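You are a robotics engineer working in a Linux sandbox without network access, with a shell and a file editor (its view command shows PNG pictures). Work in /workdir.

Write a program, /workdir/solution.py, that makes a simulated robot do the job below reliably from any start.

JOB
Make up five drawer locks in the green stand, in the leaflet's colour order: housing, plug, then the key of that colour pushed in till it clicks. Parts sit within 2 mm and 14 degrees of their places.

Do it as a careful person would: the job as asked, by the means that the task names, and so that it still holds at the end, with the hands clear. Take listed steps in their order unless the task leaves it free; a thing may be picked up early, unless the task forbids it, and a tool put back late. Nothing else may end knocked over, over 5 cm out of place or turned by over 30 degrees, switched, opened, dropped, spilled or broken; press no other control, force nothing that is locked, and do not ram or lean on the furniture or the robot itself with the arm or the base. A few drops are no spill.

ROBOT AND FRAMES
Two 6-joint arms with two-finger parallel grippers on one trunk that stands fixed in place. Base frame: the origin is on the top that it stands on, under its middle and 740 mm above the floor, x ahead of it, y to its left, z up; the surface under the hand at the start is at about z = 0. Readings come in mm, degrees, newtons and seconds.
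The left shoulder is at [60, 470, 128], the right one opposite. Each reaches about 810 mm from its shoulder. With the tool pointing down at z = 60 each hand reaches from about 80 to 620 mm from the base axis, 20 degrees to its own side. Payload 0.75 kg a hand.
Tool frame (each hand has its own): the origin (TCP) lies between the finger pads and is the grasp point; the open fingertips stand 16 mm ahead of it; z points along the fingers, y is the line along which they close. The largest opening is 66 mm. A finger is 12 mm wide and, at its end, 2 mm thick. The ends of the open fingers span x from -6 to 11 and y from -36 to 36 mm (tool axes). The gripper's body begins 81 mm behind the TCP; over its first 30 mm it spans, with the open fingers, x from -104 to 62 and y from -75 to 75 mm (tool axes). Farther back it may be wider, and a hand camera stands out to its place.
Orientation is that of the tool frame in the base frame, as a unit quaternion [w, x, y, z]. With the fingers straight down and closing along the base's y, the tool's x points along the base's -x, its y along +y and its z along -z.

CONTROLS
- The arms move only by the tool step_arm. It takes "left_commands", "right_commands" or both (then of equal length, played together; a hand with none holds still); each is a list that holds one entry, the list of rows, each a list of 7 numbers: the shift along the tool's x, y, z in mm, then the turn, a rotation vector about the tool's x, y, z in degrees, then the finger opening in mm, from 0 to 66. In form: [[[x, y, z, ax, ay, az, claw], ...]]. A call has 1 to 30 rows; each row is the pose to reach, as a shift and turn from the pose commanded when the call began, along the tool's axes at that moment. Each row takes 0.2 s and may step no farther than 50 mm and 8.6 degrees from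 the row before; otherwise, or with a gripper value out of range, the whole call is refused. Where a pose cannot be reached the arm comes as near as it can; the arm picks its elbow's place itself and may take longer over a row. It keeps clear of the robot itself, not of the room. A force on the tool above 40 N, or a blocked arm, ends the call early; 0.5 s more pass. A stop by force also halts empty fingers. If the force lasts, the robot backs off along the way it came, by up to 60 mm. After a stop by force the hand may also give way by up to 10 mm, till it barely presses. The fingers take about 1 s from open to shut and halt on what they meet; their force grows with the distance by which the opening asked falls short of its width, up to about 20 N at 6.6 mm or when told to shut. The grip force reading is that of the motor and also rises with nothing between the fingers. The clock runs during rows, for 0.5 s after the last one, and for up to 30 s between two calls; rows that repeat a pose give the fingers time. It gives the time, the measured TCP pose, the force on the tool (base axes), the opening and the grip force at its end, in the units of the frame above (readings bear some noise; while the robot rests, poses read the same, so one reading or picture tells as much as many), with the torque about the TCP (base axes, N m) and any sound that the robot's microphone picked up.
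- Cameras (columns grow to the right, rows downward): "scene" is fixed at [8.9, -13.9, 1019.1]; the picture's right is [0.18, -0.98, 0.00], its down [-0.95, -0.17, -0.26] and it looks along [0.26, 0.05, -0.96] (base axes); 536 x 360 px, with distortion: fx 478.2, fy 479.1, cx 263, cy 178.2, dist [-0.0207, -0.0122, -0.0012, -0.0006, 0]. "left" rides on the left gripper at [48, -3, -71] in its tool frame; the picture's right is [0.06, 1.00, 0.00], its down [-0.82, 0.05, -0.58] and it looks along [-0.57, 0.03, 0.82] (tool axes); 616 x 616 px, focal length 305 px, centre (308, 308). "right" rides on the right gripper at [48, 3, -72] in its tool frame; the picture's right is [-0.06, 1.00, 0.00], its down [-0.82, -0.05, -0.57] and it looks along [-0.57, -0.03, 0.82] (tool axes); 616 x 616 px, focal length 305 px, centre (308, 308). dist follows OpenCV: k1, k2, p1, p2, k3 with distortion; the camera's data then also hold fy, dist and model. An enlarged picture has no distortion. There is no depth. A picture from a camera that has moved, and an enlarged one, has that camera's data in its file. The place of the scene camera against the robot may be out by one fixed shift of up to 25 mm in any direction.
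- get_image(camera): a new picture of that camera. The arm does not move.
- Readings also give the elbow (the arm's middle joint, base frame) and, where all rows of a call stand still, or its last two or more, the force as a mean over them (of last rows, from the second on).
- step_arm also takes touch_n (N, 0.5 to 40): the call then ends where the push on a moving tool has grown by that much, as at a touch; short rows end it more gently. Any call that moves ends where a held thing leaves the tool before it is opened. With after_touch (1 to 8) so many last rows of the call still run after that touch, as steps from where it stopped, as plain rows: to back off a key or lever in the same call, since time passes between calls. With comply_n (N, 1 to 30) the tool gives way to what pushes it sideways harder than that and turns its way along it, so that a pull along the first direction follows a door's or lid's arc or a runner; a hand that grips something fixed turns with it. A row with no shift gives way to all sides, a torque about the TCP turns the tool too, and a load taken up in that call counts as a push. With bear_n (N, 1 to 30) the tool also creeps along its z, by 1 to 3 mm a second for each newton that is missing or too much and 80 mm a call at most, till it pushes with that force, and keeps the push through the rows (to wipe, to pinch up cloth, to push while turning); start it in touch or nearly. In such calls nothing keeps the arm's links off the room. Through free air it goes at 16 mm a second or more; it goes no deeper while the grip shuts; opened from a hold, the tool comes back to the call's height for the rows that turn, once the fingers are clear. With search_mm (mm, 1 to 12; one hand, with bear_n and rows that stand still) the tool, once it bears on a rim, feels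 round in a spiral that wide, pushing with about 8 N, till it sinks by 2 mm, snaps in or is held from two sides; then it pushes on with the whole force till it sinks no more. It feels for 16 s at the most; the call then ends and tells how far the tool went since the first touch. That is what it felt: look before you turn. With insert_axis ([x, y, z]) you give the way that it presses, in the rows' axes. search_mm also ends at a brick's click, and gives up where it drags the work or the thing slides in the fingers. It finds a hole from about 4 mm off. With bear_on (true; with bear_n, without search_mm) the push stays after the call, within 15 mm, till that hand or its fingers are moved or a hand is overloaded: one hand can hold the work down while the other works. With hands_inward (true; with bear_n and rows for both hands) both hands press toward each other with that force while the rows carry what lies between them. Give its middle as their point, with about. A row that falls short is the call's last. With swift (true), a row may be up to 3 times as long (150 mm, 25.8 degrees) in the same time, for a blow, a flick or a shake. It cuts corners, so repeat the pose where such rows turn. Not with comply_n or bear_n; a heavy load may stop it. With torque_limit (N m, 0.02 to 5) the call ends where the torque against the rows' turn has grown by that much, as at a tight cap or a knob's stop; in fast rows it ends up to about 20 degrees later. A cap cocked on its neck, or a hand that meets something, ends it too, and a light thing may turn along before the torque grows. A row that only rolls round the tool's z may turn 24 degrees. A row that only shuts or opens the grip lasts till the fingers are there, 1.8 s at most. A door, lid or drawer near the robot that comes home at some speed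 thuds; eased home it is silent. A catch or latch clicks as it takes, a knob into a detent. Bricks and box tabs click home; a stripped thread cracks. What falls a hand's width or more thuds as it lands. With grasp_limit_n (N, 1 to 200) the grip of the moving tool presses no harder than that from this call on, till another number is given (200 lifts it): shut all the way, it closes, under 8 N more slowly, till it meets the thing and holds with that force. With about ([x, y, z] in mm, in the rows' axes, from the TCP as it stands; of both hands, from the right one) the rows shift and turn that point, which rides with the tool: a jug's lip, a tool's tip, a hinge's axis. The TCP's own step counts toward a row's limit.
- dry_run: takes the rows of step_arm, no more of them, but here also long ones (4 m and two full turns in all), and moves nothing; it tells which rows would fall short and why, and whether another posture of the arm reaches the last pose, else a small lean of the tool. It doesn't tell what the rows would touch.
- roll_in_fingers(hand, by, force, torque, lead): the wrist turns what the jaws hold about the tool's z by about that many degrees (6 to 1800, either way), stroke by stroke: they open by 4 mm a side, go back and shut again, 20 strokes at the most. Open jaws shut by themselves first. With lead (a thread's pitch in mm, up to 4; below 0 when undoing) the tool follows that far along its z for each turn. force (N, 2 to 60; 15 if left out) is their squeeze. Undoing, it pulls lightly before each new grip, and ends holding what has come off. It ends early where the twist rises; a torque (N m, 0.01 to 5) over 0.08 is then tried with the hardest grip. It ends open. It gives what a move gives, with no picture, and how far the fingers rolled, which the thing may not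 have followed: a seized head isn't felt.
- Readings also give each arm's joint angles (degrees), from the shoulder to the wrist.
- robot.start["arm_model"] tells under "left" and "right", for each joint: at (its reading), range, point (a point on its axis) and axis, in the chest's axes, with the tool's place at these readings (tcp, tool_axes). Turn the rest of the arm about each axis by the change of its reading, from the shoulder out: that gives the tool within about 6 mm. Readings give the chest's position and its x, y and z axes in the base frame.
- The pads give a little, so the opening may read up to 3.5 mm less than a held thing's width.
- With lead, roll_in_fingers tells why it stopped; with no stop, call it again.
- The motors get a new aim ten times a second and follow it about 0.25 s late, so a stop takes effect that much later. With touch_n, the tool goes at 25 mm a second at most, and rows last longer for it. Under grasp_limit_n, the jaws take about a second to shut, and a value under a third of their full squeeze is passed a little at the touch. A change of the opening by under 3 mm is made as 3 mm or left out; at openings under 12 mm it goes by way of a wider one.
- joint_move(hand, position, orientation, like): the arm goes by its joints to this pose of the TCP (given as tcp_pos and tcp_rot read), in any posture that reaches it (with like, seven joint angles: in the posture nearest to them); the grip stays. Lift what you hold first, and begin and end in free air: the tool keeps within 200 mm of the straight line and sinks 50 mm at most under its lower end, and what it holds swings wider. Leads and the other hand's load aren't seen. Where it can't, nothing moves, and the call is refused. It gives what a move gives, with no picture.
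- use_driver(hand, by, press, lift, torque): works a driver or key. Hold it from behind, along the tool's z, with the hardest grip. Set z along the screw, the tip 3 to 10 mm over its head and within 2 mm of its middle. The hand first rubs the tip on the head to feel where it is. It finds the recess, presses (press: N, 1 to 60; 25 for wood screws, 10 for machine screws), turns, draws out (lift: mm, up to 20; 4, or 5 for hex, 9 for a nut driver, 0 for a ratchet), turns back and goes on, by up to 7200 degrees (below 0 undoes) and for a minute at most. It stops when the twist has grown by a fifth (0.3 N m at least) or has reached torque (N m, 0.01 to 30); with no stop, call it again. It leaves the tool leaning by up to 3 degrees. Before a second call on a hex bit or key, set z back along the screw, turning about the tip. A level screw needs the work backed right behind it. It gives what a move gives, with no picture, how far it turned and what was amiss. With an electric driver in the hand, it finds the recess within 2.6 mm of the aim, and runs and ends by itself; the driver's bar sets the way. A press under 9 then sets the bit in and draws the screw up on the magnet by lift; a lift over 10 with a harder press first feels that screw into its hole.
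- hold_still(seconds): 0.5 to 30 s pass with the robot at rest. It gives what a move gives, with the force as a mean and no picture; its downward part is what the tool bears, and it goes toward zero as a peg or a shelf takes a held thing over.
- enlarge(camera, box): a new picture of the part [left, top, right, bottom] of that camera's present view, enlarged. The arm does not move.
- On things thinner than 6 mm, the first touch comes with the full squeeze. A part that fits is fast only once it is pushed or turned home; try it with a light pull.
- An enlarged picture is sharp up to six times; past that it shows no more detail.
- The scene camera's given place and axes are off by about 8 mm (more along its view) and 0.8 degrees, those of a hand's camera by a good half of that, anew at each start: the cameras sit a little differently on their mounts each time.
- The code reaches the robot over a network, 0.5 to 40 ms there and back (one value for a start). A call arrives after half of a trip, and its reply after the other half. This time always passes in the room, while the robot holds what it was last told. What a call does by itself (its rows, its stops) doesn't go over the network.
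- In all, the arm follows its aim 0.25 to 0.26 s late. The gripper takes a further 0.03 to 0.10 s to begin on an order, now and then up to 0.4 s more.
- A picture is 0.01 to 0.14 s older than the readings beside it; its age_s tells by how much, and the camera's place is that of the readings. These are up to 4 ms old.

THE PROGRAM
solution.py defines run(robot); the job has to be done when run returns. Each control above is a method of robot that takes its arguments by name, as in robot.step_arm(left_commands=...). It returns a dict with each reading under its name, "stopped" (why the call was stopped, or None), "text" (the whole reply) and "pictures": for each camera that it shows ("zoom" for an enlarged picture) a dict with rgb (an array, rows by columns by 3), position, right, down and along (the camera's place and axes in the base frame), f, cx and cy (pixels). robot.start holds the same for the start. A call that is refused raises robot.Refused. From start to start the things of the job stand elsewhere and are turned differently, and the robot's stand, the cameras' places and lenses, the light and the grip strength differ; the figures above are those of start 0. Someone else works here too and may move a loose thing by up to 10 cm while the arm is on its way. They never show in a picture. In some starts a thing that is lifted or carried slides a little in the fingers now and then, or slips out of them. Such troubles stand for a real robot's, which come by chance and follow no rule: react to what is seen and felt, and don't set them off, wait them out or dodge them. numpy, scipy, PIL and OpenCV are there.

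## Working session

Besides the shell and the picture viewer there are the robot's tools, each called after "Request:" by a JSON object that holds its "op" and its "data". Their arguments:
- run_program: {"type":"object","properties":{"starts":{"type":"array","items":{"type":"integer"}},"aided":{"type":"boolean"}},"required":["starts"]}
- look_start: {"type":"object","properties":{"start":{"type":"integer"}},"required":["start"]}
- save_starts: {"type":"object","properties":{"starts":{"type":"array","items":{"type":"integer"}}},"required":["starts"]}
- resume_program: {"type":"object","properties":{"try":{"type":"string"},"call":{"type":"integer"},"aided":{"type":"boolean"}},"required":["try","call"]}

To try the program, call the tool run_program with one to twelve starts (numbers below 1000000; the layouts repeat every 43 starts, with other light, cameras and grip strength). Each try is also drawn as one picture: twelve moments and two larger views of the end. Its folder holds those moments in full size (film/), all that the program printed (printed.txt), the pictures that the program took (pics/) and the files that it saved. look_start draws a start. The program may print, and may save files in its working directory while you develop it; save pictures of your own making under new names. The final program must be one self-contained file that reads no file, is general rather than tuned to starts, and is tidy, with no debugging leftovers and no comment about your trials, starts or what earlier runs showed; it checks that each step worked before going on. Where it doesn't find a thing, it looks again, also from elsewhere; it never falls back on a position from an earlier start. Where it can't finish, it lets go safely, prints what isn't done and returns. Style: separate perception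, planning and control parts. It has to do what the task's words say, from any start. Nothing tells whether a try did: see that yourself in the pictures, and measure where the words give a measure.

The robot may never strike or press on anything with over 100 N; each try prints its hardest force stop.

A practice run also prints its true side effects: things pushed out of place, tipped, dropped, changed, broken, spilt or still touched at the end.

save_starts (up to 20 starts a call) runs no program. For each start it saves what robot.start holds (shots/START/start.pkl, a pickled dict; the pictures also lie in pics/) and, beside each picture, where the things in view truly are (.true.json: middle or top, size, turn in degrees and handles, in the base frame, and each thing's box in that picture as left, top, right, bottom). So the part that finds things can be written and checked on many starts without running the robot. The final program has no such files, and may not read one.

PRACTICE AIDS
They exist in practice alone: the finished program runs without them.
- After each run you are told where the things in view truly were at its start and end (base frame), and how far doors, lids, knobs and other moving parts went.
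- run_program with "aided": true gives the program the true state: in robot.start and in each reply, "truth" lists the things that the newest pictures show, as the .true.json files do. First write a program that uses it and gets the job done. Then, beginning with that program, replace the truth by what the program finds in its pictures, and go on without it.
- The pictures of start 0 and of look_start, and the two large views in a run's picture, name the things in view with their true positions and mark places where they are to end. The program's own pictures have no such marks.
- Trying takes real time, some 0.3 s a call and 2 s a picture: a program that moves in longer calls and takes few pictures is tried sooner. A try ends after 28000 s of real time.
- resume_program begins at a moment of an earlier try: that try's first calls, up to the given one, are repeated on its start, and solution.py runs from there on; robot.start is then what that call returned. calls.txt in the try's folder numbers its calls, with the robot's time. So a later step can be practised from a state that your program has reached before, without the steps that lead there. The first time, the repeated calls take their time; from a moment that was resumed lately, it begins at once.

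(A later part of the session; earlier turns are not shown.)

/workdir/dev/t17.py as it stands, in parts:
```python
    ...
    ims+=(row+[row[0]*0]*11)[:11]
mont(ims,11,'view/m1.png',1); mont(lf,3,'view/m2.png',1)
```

View /workdir/view/m1.png

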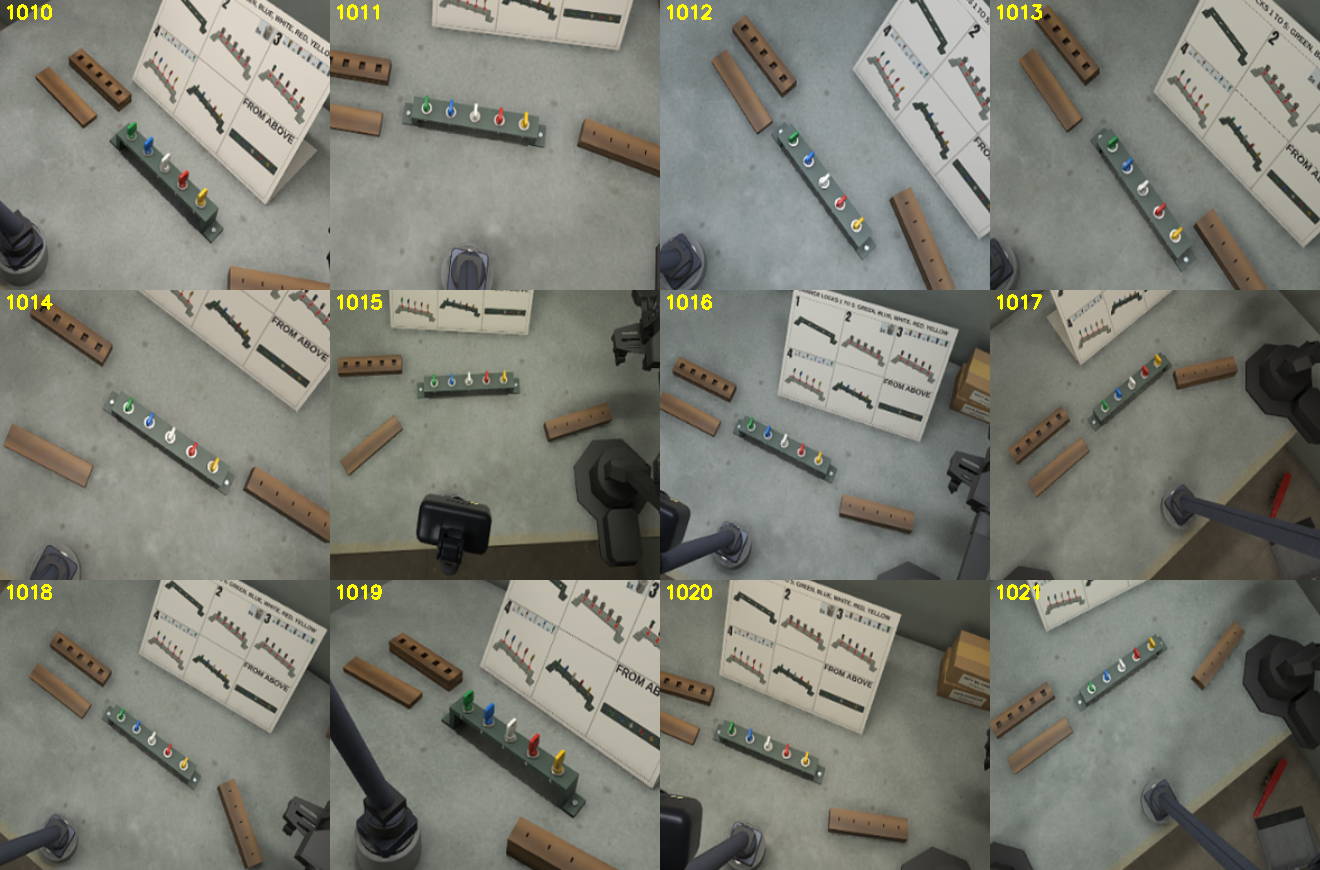

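```bash
cd /workdir && ls runs/044_start1015 runs/044_start1015/film; cat runs/044_start1015/printed.txt | tail -40; echo; tail -60 runs/044_start1019/printed.txt; grep -n -i -B4 -A4 "refus\|farther" runs/044_start1019/calls.txt | cut -c1-400 | head -60
```

```text
runs/044_start1015:
calls.txt
film
film.png
pics
printed.txt
solution.py

runs/044_start1015/film:
00_0s.png
01_31s.png
02_72s.png
03_99s.png
04_163s.png
05_215s.png
06_305s.png
07_384s.png
08_478s.png
09_588s.png
10_805s.png
11_906s.png
All five locks are made up.

a housing is no longer where it was seen
the left arm was stopped: stopped in row 5 (left hand): the held thing left the tool; the commanded pose is now the measured one
the left arm refused a move: row 1 steps farther than a row can; nothing moved
All five locks are made up.
```

```bash
cd /workdir && ls runs/044_start1015/pics | tail -14; tail -12 runs/044_start1015/calls.txt | cut -c1-300; echo; grep -n -i "click" runs/044_start1015/calls.txt | cut -c1-220 | tail -20; echo ----; grep -n -i "left the tool" runs/044_start1019/calls.txt | cut -c1-300; grep -n "LONGEST_ROW" solution.py; wc -l solution.py
```

```text
743_zoom.json
743_zoom.png
745_zoom.json
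745_zoom.png
750_zoom.json
750_zoom.png
761_zoom.json
761_zoom.png
764_zoom.json
764_zoom.png
770_zoom.json
770_zoom.png
786_zoom.json
786_zoom.png
728 891.8 s step_arm
729 892.7 s step_arm
730 893.6 s step_arm
731 894.5 s step_arm
732 895.5 s step_arm
733 896.4 s step_arm
734 897.3 s step_arm
735 898.6 s step_arm
736 899.7 s step_arm
737 900.7 s step_arm
738 900.7 s enlarge
739 905.8 s step_arm

----
1733:WIDEST_STRAY, LONGEST_ROW = 5.0, 44.0
1859:            if np.linalg.norm(self.chain.pose(aims[0]).p - self.chain.pose(self.q + self.lag).p) > LONGEST_ROW:
2558 solution.py
```

View /workdir/runs/044_start1015/film.png

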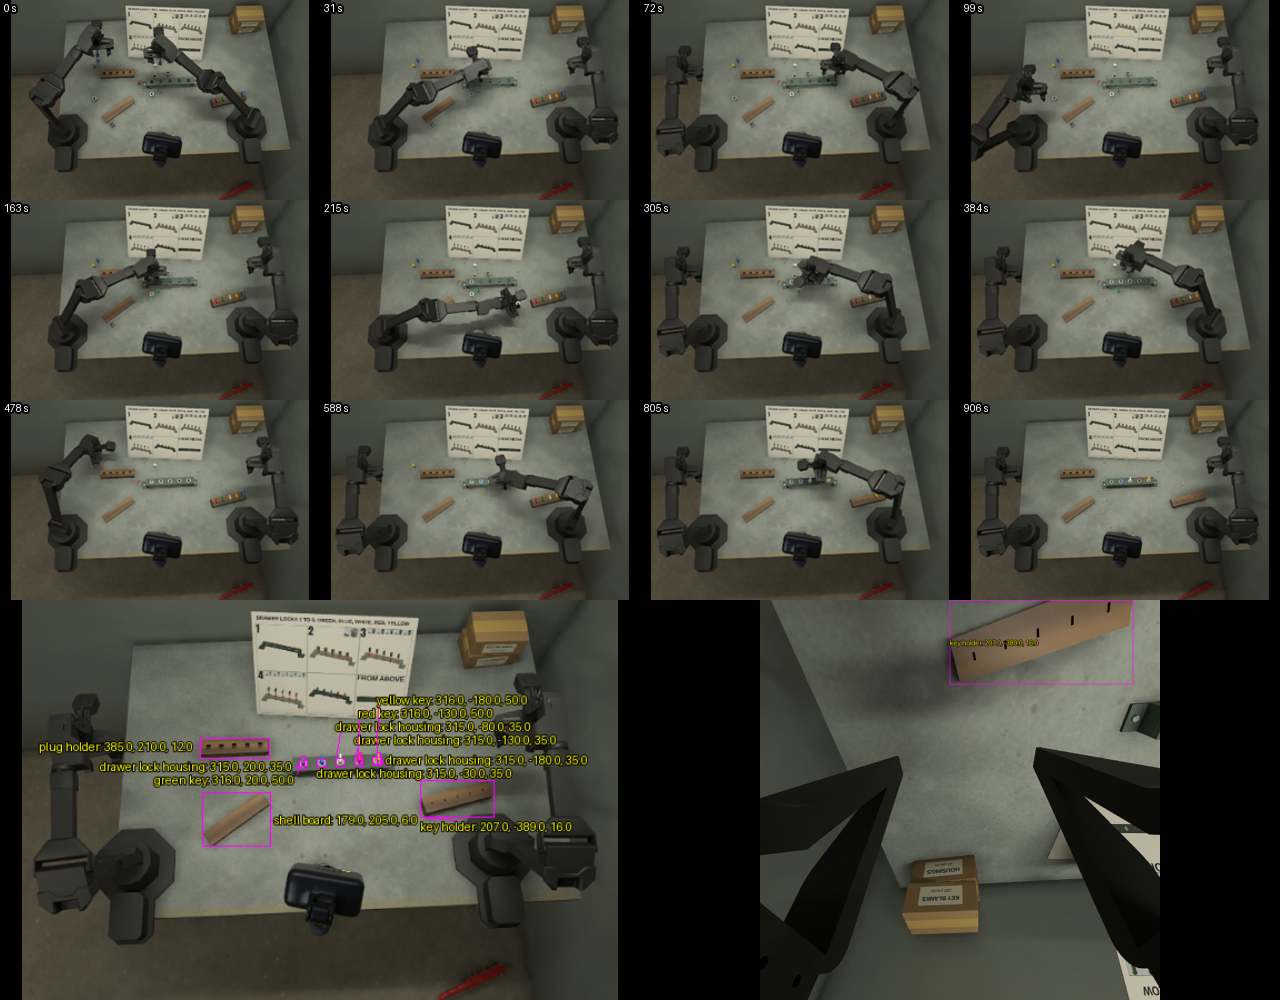

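```bash
cd /workdir && python3 - <<'E'
import cv2,glob,numpy as np
fs=sorted(glob.glob('runs/044_start1015/pics/*.png'))[-6:]
ims=[]
for f in fs:
    im=cv2.imread(f); h,w=im.shape[:2]; s=440/max(h,w)
    im=cv2.resize(im,None,fx=s,fy=s,interpolation=cv2.INTER_AREA); o=np.zeros((440,440,3),np.uint8); o[:im.shape[0],:im.shape[1]]=im
    cv2.putText(o,f.split('/')[-1],(4,18),0,.6,(0,255,255),2); ims.append(o)
cv2.imwrite('view/m2.png',np.vstack([np.hstack(ims[:3]),np.hstack(ims[3:])]))
E
sed -n 1725,1935p solution.py
```

```text
# ---------------------------------------------------------------- control: one arm

# Degrees by which friction lets each joint trail its aim.
DEAD_BAND = np.array([0.12, 0.8, 0.48, 0.2, 0.25, 0.2])
# Newtons: what friction adds to the upward force while a hand sinks freely, at least and at most; the hardest push.
FREE_DRAG, HARDEST_PUSH = (2.0, 4.0), 32.0
# Millimetres by which a hand may leave its line on the way straight down, and that one row may take it.
WIDEST_STRAY, LONGEST_ROW = 5.0, 44.0


class Mishap(Exception):
    """A step didn't work out; the job goes on from a fresh look."""


SETBACKS = (Mishap, ValueError, LookupError, cv2.error)


class Arm:
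    """One arm with its gripper and camera. q are the motors' readings, q + offset the true joint angles.

    berth is the room round its base from which the robot keeps the hand out.
    """

    def __init__(self, robot, side):
        self.robot, self.side = robot, side
        self.sign = 1 if side == "left" else -1
        self.chain = Chain(robot.start, side)
        self.claw, self.clicked = WIDE, False
        self.berth = Solid(Pose(self.chain.points[0] * [1, 1, 0]), (0, 0, 88), 106)
        self.lag, self.offset = np.zeros(6), np.zeros(6)
        self.read(robot.start)
        self.eye = Eye(self.chain.pose(self.q).inv() * View(robot.start["pictures"][side]).camera)

    @property
    def pose(self):
        return self.chain.pose(self.q + self.offset)

    @property
    def holding(self):
        return self.claw == 0 and self.width > 3

    def read(self, reply):
        """Takes in a reply; the joint angles are refined by the tool's pose, which is given more finely."""
        w, x, y, z = reply[self.side + "_tcp_rot"]
        read = Pose(reply[self.side + "_tcp_pos"], Rotation.from_quat([x, y, z, w]).as_matrix())
        q = np.array(reply[self.side + "_joint angles"])[JOINTS]
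        tool, jac = self.chain.jacobian(q)
        self.q = q + np.linalg.solve(jac.T @ jac + np.eye(6), jac.T @ read.minus(tool))
        self.width = reply[self.side + "_grip_width"]
        self.force = np.array(reply[self.side + "_contact_force"])
        self.clicked |= any(sound in str(reply.get("heard")) for sound in ("snap", "click"))

    def look(self, at=None, size=None, box=None):
        """A picture from the hand: the whole, or enlarged to a box of pixels or to so many mm round a point."""
        if at is not None:
            whole = View(self.robot.start["pictures"][self.side])
            whole.camera = self.pose * self.eye.pose
            half = int(np.clip(size / 2 * whole.scale(at), whole.size[0] / 12, whole.size[0] / 2))
            u, v = np.clip(whole.project(at), half, whole.size - half).astype(int).tolist()
            box = [u - half, v - half, u + half, v + half]
        if box is None:
            view = View(self.robot.get_image(camera=self.side)["pictures"][self.side])
        else:
            view = View(self.robot.enlarge(camera=self.side, box=box)["pictures"]["zoom"])
        view.rgb = cv2.transform(view.rgb, np.diag(self.eye.gains))
        q = self.chain.solve(view.camera * self.eye.given.inv(), self.q)
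        if q is not None:
            self.lag, self.q = self.lag + self.q - q, q
        tool = self.pose
        view.camera = tool * self.eye.pose
        for side in (1, -1):
            for corners in (FINGER_CORNERS, FINGER_ROOT):
                view.hide(tool(finger_points(corners, self.width, side)))
        margin = 2 * int(0.25 * view.scale(tool(FINGERTIP))) + 3
        view.hidden = cv2.dilate(view.hidden, np.ones((margin, margin), np.uint8))
        return view

    def commands(self, aims):
        """The rows for some aims, which are given as motor angles."""
        steps = self.chain.pose(self.q + self.lag).inv() * self.chain.pose(np.array(aims))
        return {self.side + "_commands": [np.c_[steps.p, turn_of(steps.R), np.full(len(aims), self.claw)].tolist()]}

    def reaches(self, *goals):
        """Whether the robot lets the tool go straight through some poses near by."""
        path = [self.chain.solve(goal, self.q + self.offset) for goal in goals]
        return all(q is not None for q in path) and "short" not in self.robot.dry_run(**self.commands(path - self.offset))["text"]

    def widen_berth(self):
        if self.q[2] > FOLDED:
            self.berth = Solid(self.berth.pose, self.berth.half + 3 * EZ, self.berth.radius + 5)

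    def send(self, aims, claw=None, pressing=False, **options):
        """Plays rows. Unless it is pressing, what lag friction doesn't explain is taken for sag."""
        before, held = self.q, self.holding and claw is None
        self.claw = self.claw if claw is None else float(min(claw, WIDE))
        try:
            reply = self.robot.step_arm(**self.commands(aims), **options)
        except self.robot.Refused as refusal:
            self.lag = np.zeros(6)
            raise Mishap(f"the {self.side} arm refused a move: {refusal}") from refusal
        self.read(reply)
        moved = self.q - before
        trust = 0 if pressing else np.clip((np.abs(moved) - 0.1) / 3.0, 0, 1) * 0.7 + 0.3 * (np.abs(moved) > 0.1)
        if "short by" not in reply["text"]:
            self.lag = aims[-1] - self.q
        self.lag += trust * (np.sign(moved) * DEAD_BAND - self.lag)
        if reply["stopped"]:
            self.lag = np.zeros(6)
            raise Mishap(f"the {self.side} arm was stopped: {reply['stopped']}")
        if held and not self.holding:
            raise Mishap(f"the {self.side} hand holds nothing")

    def grip(self, opening):
        self.send([self.q + self.lag] * 3, opening)

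    def relax(self):
        """Takes back the push that the arm has built up against something."""
        self.send([self.q] * 2)

    def follow(self, path, step=33.0, claw=None, pressing=False):
        """Moves along true joint angles, so many mm a row, with each aim ahead by what friction will take."""
        tools = self.chain.pose(path)
        turns = np.linalg.norm(turn_of(tools.R[1:] @ flipped(tools.R[:-1])), axis=1)
        rows = np.r_[0, np.maximum(np.linalg.norm(np.diff(tools.p, axis=0), axis=1) / step, turns / 6.0).cumsum()]
        at = np.linspace(0, rows[-1], max(2, int(np.ceil(rows[-1])) + 1))
        path = np.stack([np.interp(at, rows, joint) for joint in np.transpose(path)], 1)
        for first in range(0, len(path) - 1, 28):
            lag, aims = self.lag if pressing else np.clip(self.lag, -2.5 * DEAD_BAND, 2.5 * DEAD_BAND), []
            piece = path[first:first + 29]
            for a, b in zip(piece, piece[1:]):
                way = np.sign(b - a) * (np.abs(b - a) > 0.02)
                lag = lag + way * np.maximum(0.85 * DEAD_BAND - way * lag, 0)
                aims.append(b - self.offset + lag)
            if np.linalg.norm(self.chain.pose(aims[0]).p - self.chain.pose(self.q + self.lag).p) > LONGEST_ROW:
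                aims.insert(0, (self.q + self.lag + aims[0]) / 2)
            self.send(aims + aims[-1:], claw, pressing)

    def go(self, *goals, **options):
        """Moves the tool in straight lines through some poses."""
        path, start = [self.q + self.offset], self.pose
        for goal in goals:
            gap = goal.minus(start)
            for t in np.linspace(0, 1, 2 + int(np.abs(gap).max() / 12))[1:]:
                path.append(self.chain.solve(start.nudged(gap * t), path[-1]))
                if path[-1] is None:
                    raise Mishap(f"the {self.side} arm can't reach that far")
            start = goal
        self.follow(np.array(path), **options)

    def miss(self, goal, tip):
        """The level shift that would bring a point of the tool over its place in a pose."""
        return (goal(tip) - self.pose(tip)) * [1, 1, 0]

    def steer(self, goal, tip, drop=0.0, pressing=False):
        """Brings a point of the tool over its place while it sinks; a small miss is left to the wrist, which sticks least."""
        here, miss, now = self.pose, self.miss(goal, tip), self.q + self.offset
        q = self.chain.solve(here.shifted(-drop * EZ), now)
        if q is None or np.linalg.norm(miss) > 3 or np.abs(goal.minus(here)[3:]).max() > 2:
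            return self.go(goal.shifted((here.p[2] - drop - goal.p[2]) * EZ), pressing=pressing)
        if np.linalg.norm(miss) > 0.15:
            tool, axes, points = self.chain.links(q)
            jac = np.c_[np.radians(np.cross(axes, tool(tip) - points))[:, :2], axes[:, 2]][3:].T
            q[3:] += np.linalg.solve(jac.T @ jac + 0.05 * np.eye(3), jac.T @ miss)
        self.follow(np.array([now, q]), pressing=pressing)

    def settle(self, goal, tolerance, tip=FINGERTIP):
        for _ in range(3):
            if np.linalg.norm(self.miss(goal, tip)) > tolerance:
                self.steer(goal, tip)

    def creep(self, goal, step, limit, tip=None, until=lambda: False):
        """Sinks step by step to the height of a pose, straight down or steering a point of the tool to its place.

        Tells whether it got there; it stops where its push has grown by the limit in N, or a little more while it makes headway,
        and where it slides off sideways.
        """
        free, short, start = None, 0.0, self.pose
        for _ in range(60):
            here = self.pose
            gap = here.p[2] - goal.p[2]
            if gap < 0.5 or until():
                return True
            drop = min(step, max(gap, 1.0))
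            self.steer(*((here, FINGERTIP) if tip is None else (goal, tip)), drop, pressing=True)
            headway = here.p[2] - self.pose.p[2]
            short += drop - headway
            if free is None or headway > 0.6 * drop:
                free, short = np.clip(self.force[2], *FREE_DRAG), 0.0
            push = self.force[2] - free
            if push > limit + 2.5 * (short < 3.5) or short > 2 * limit + 2 or np.linalg.norm(self.force) > HARDEST_PUSH:
                break
            if tip is None and np.linalg.norm(self.miss(start, FINGERTIP)) > WIDEST_STRAY:
                break
        return until()

    def wipe(self, shift, push):
        """Slides the tool along a level line while the robot keeps it pressed down with so many N."""
        tool = self.pose
        path = [self.chain.solve(tool.shifted(share * shift), self.q + self.offset) for share in np.linspace(0, 1, 24)]
        if any(q is None for q in path):
            raise Mishap(f"the {self.side} arm can't reach that far")
        self.send(np.array(path) - self.offset + self.lag, pressing=True, bear_n=push, insert_axis=(-tool.R[2]).tolist())
        self.lag = np.clip(self.lag, -DEAD_BAND, DEAD_BAND)

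    def rise(self, height, **options):
        """Moves straight up, drawing in toward the shoulder where the arm would get too long."""
        tool = self.pose
        inward = unit((self.chain.points[1] - tool.p) * [1, 1, 0])
        goals = tool.shifted(height * EZ + np.outer(np.arange(0, 60, 4.0), inward))
        self.go(goals[np.argmax(self.chain.reach(goals)[:, 2] > 12)], **options)
```

View /workdir/view/m2.png

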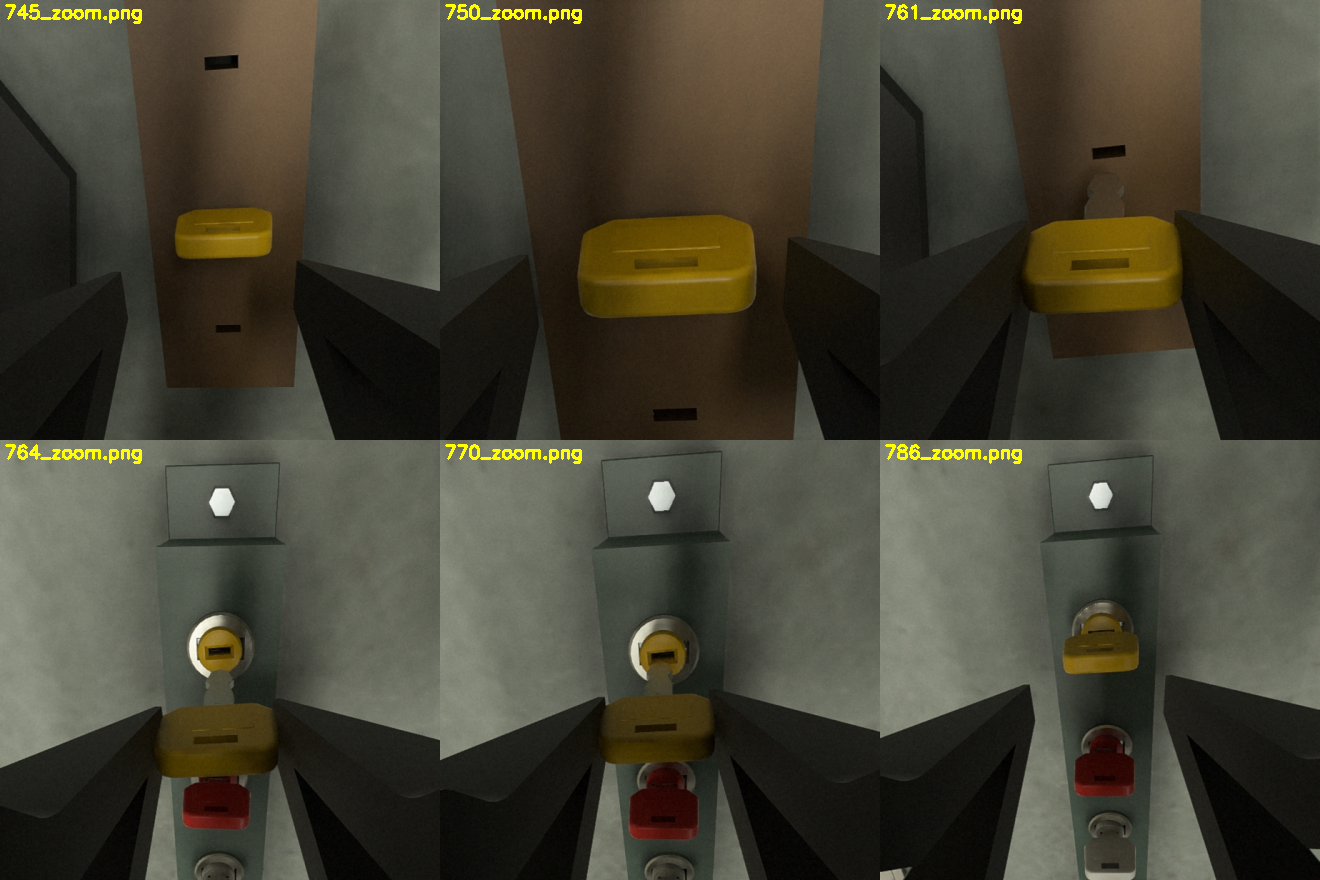

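```bash
cd /workdir && python3 - <<'E'
import cv2,glob,numpy as np
fs=sorted(glob.glob('runs/044_start1015/pics/*.png'))
fs=[f for f in fs if 590<=int(f.split('/')[-1].split('_')[0])<=700][:24]
ims=[]
for f in fs:
    im=cv2.imread(f); h,w=im.shape[:2]; s=260/max(h,w)
    im=cv2.resize(im,None,fx=s,fy=s,interpolation=cv2.INTER_AREA); o=np.zeros((260,260,3),np.uint8); o[:im.shape[0],:im.shape[1]]=im
    cv2.putText(o,f.split('/')[-1],(4,18),0,.5,(0,255,255),1); ims.append(o)
while len(ims)%6: ims.append(ims[0]*0)
cv2.imwrite('view/m2.png',np.vstack([np.hstack(ims[i:i+6]) for i in range(0,len(ims),6)]))
E
```

```text
(no output)
```

View /workdir/view/m2.png

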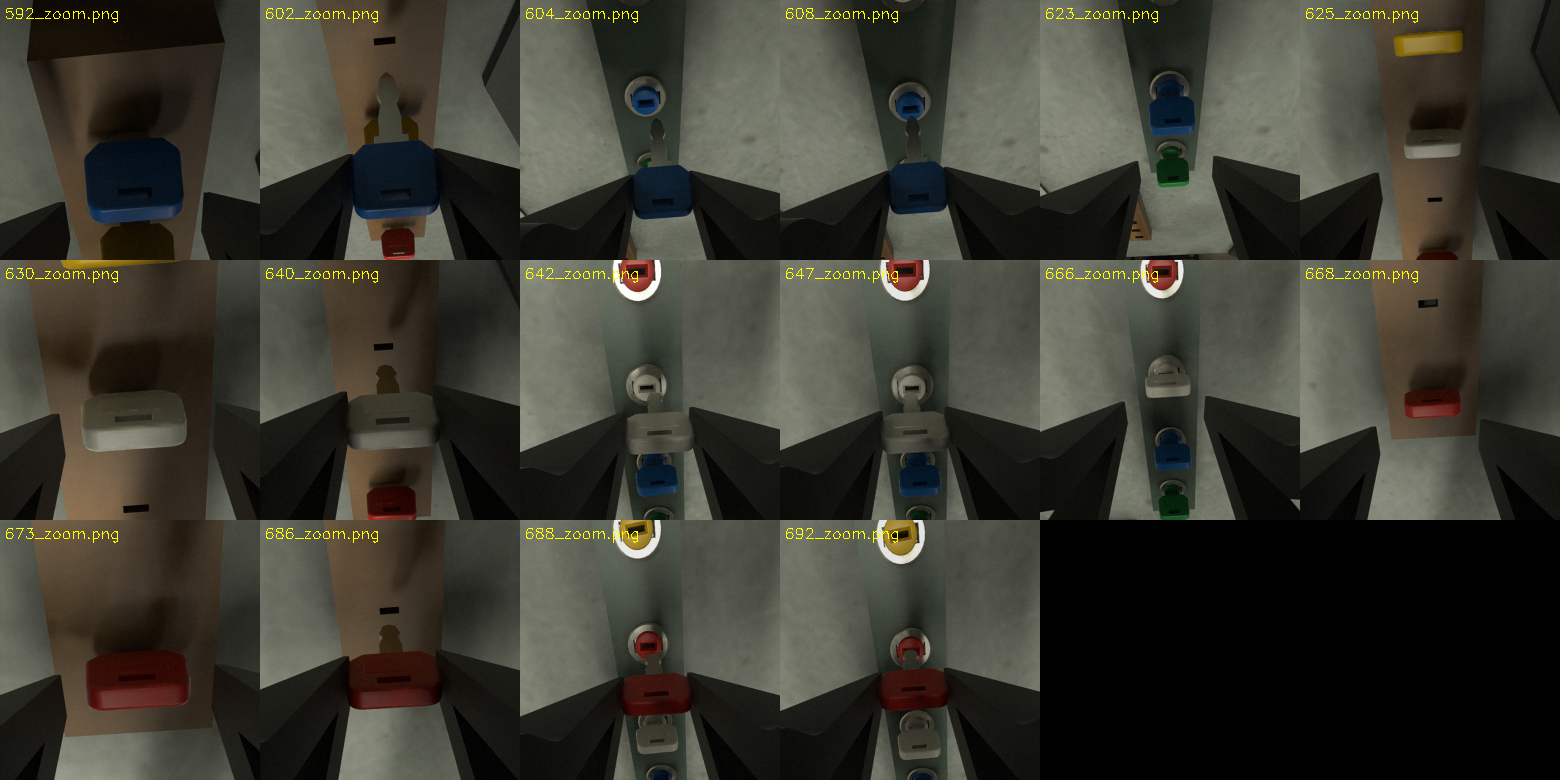

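```bash
cd /workdir && cmp solution.py runs/044_start1015/solution.py && echo "same as tried"; python3 -m py_compile solution.py && echo compiles; grep -nE "^import|^from" solution.py; grep -nE "open\(|imread|imwrite|pickle|np\.load|np\.save|truth|TODO|debug|start [0-9]+|earlier run" solution.py; grep -n "^# ---" solution.py; for d in runs/044_start*; do echo "== $d"; cut -c1-150 $d/printed.txt; done
```

```text
same as tried
compiles
9:from contextlib import suppress
10:from itertools import cycle, product
12:import cv2
13:import numpy as np
14:from scipy.optimize import linear_sum_assignment
15:from scipy.spatial.transform import Rotation
18:# ---------------------------------------------------------------- geometry
149:# ---------------------------------------------------------------- the things of the job and the hand
214:# ---------------------------------------------------------------- perception: pictures and edge fitting
505:# ---------------------------------------------------------------- perception: edge models
707:# ---------------------------------------------------------------- perception: kinds of parts and the state of the table
864:# ---------------------------------------------------------------- perception: calibration
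973:# ---------------------------------------------------------------- perception: finding things
1385:# ---------------------------------------------------------------- planning: kinematics and clearance
1486:# ---------------------------------------------------------------- planning: grasps, places and routes
1726:# ---------------------------------------------------------------- control: one arm
1952:# ---------------------------------------------------------------- control: looking round
2182:# ---------------------------------------------------------------- control: handling the parts
2469:# ---------------------------------------------------------------- control: the job
== runs/044_start1010
All five locks are made up.
== runs/044_start1011
a housing is no longer where it was seen
the right arm was stopped: stopped in row 2 (right hand): the held thing left the tool; the commanded pose is now the measured one
All five locks are made up.
== runs/044_start1012
a housing is no longer where it was seen
the right arm was stopped: stopped in row 7 (right hand): the held thing left the tool; the commanded pose is now the measured one
All five locks are made up.
== runs/044_start1013
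the right arm was stopped: stopped in row 2 (right hand): the held thing left the tool; the commanded pose is now the measured one
the right arm was stopped: stopped in row 9 (right hand): the held thing left the tool; the commanded pose is now the measured one
the right arm was stopped: stopped in row 4 (right hand): the held thing left the tool; the commanded pose is now the measured one
All five locks are made up.
== runs/044_start1014
All five locks are made up.
== runs/044_start1015
All five locks are made up.
== runs/044_start1016
a plug is no longer where it was seen
All five locks are made up.
== runs/044_start1017
a housing is no longer where it was seen
All five locks are made up.
== runs/044_start1018
All five locks are made up.
== runs/044_start1019
a housing is no longer where it was seen
the left arm was stopped: stopped in row 5 (left hand): the held thing left the tool; the commanded pose is now the measured one
the left arm refused a move: row 1 steps farther than a row can; nothing moved
All five locks are made up.
== runs/044_start1020
All five locks are made up.
== runs/044_start1021
All five locks are made up.
```

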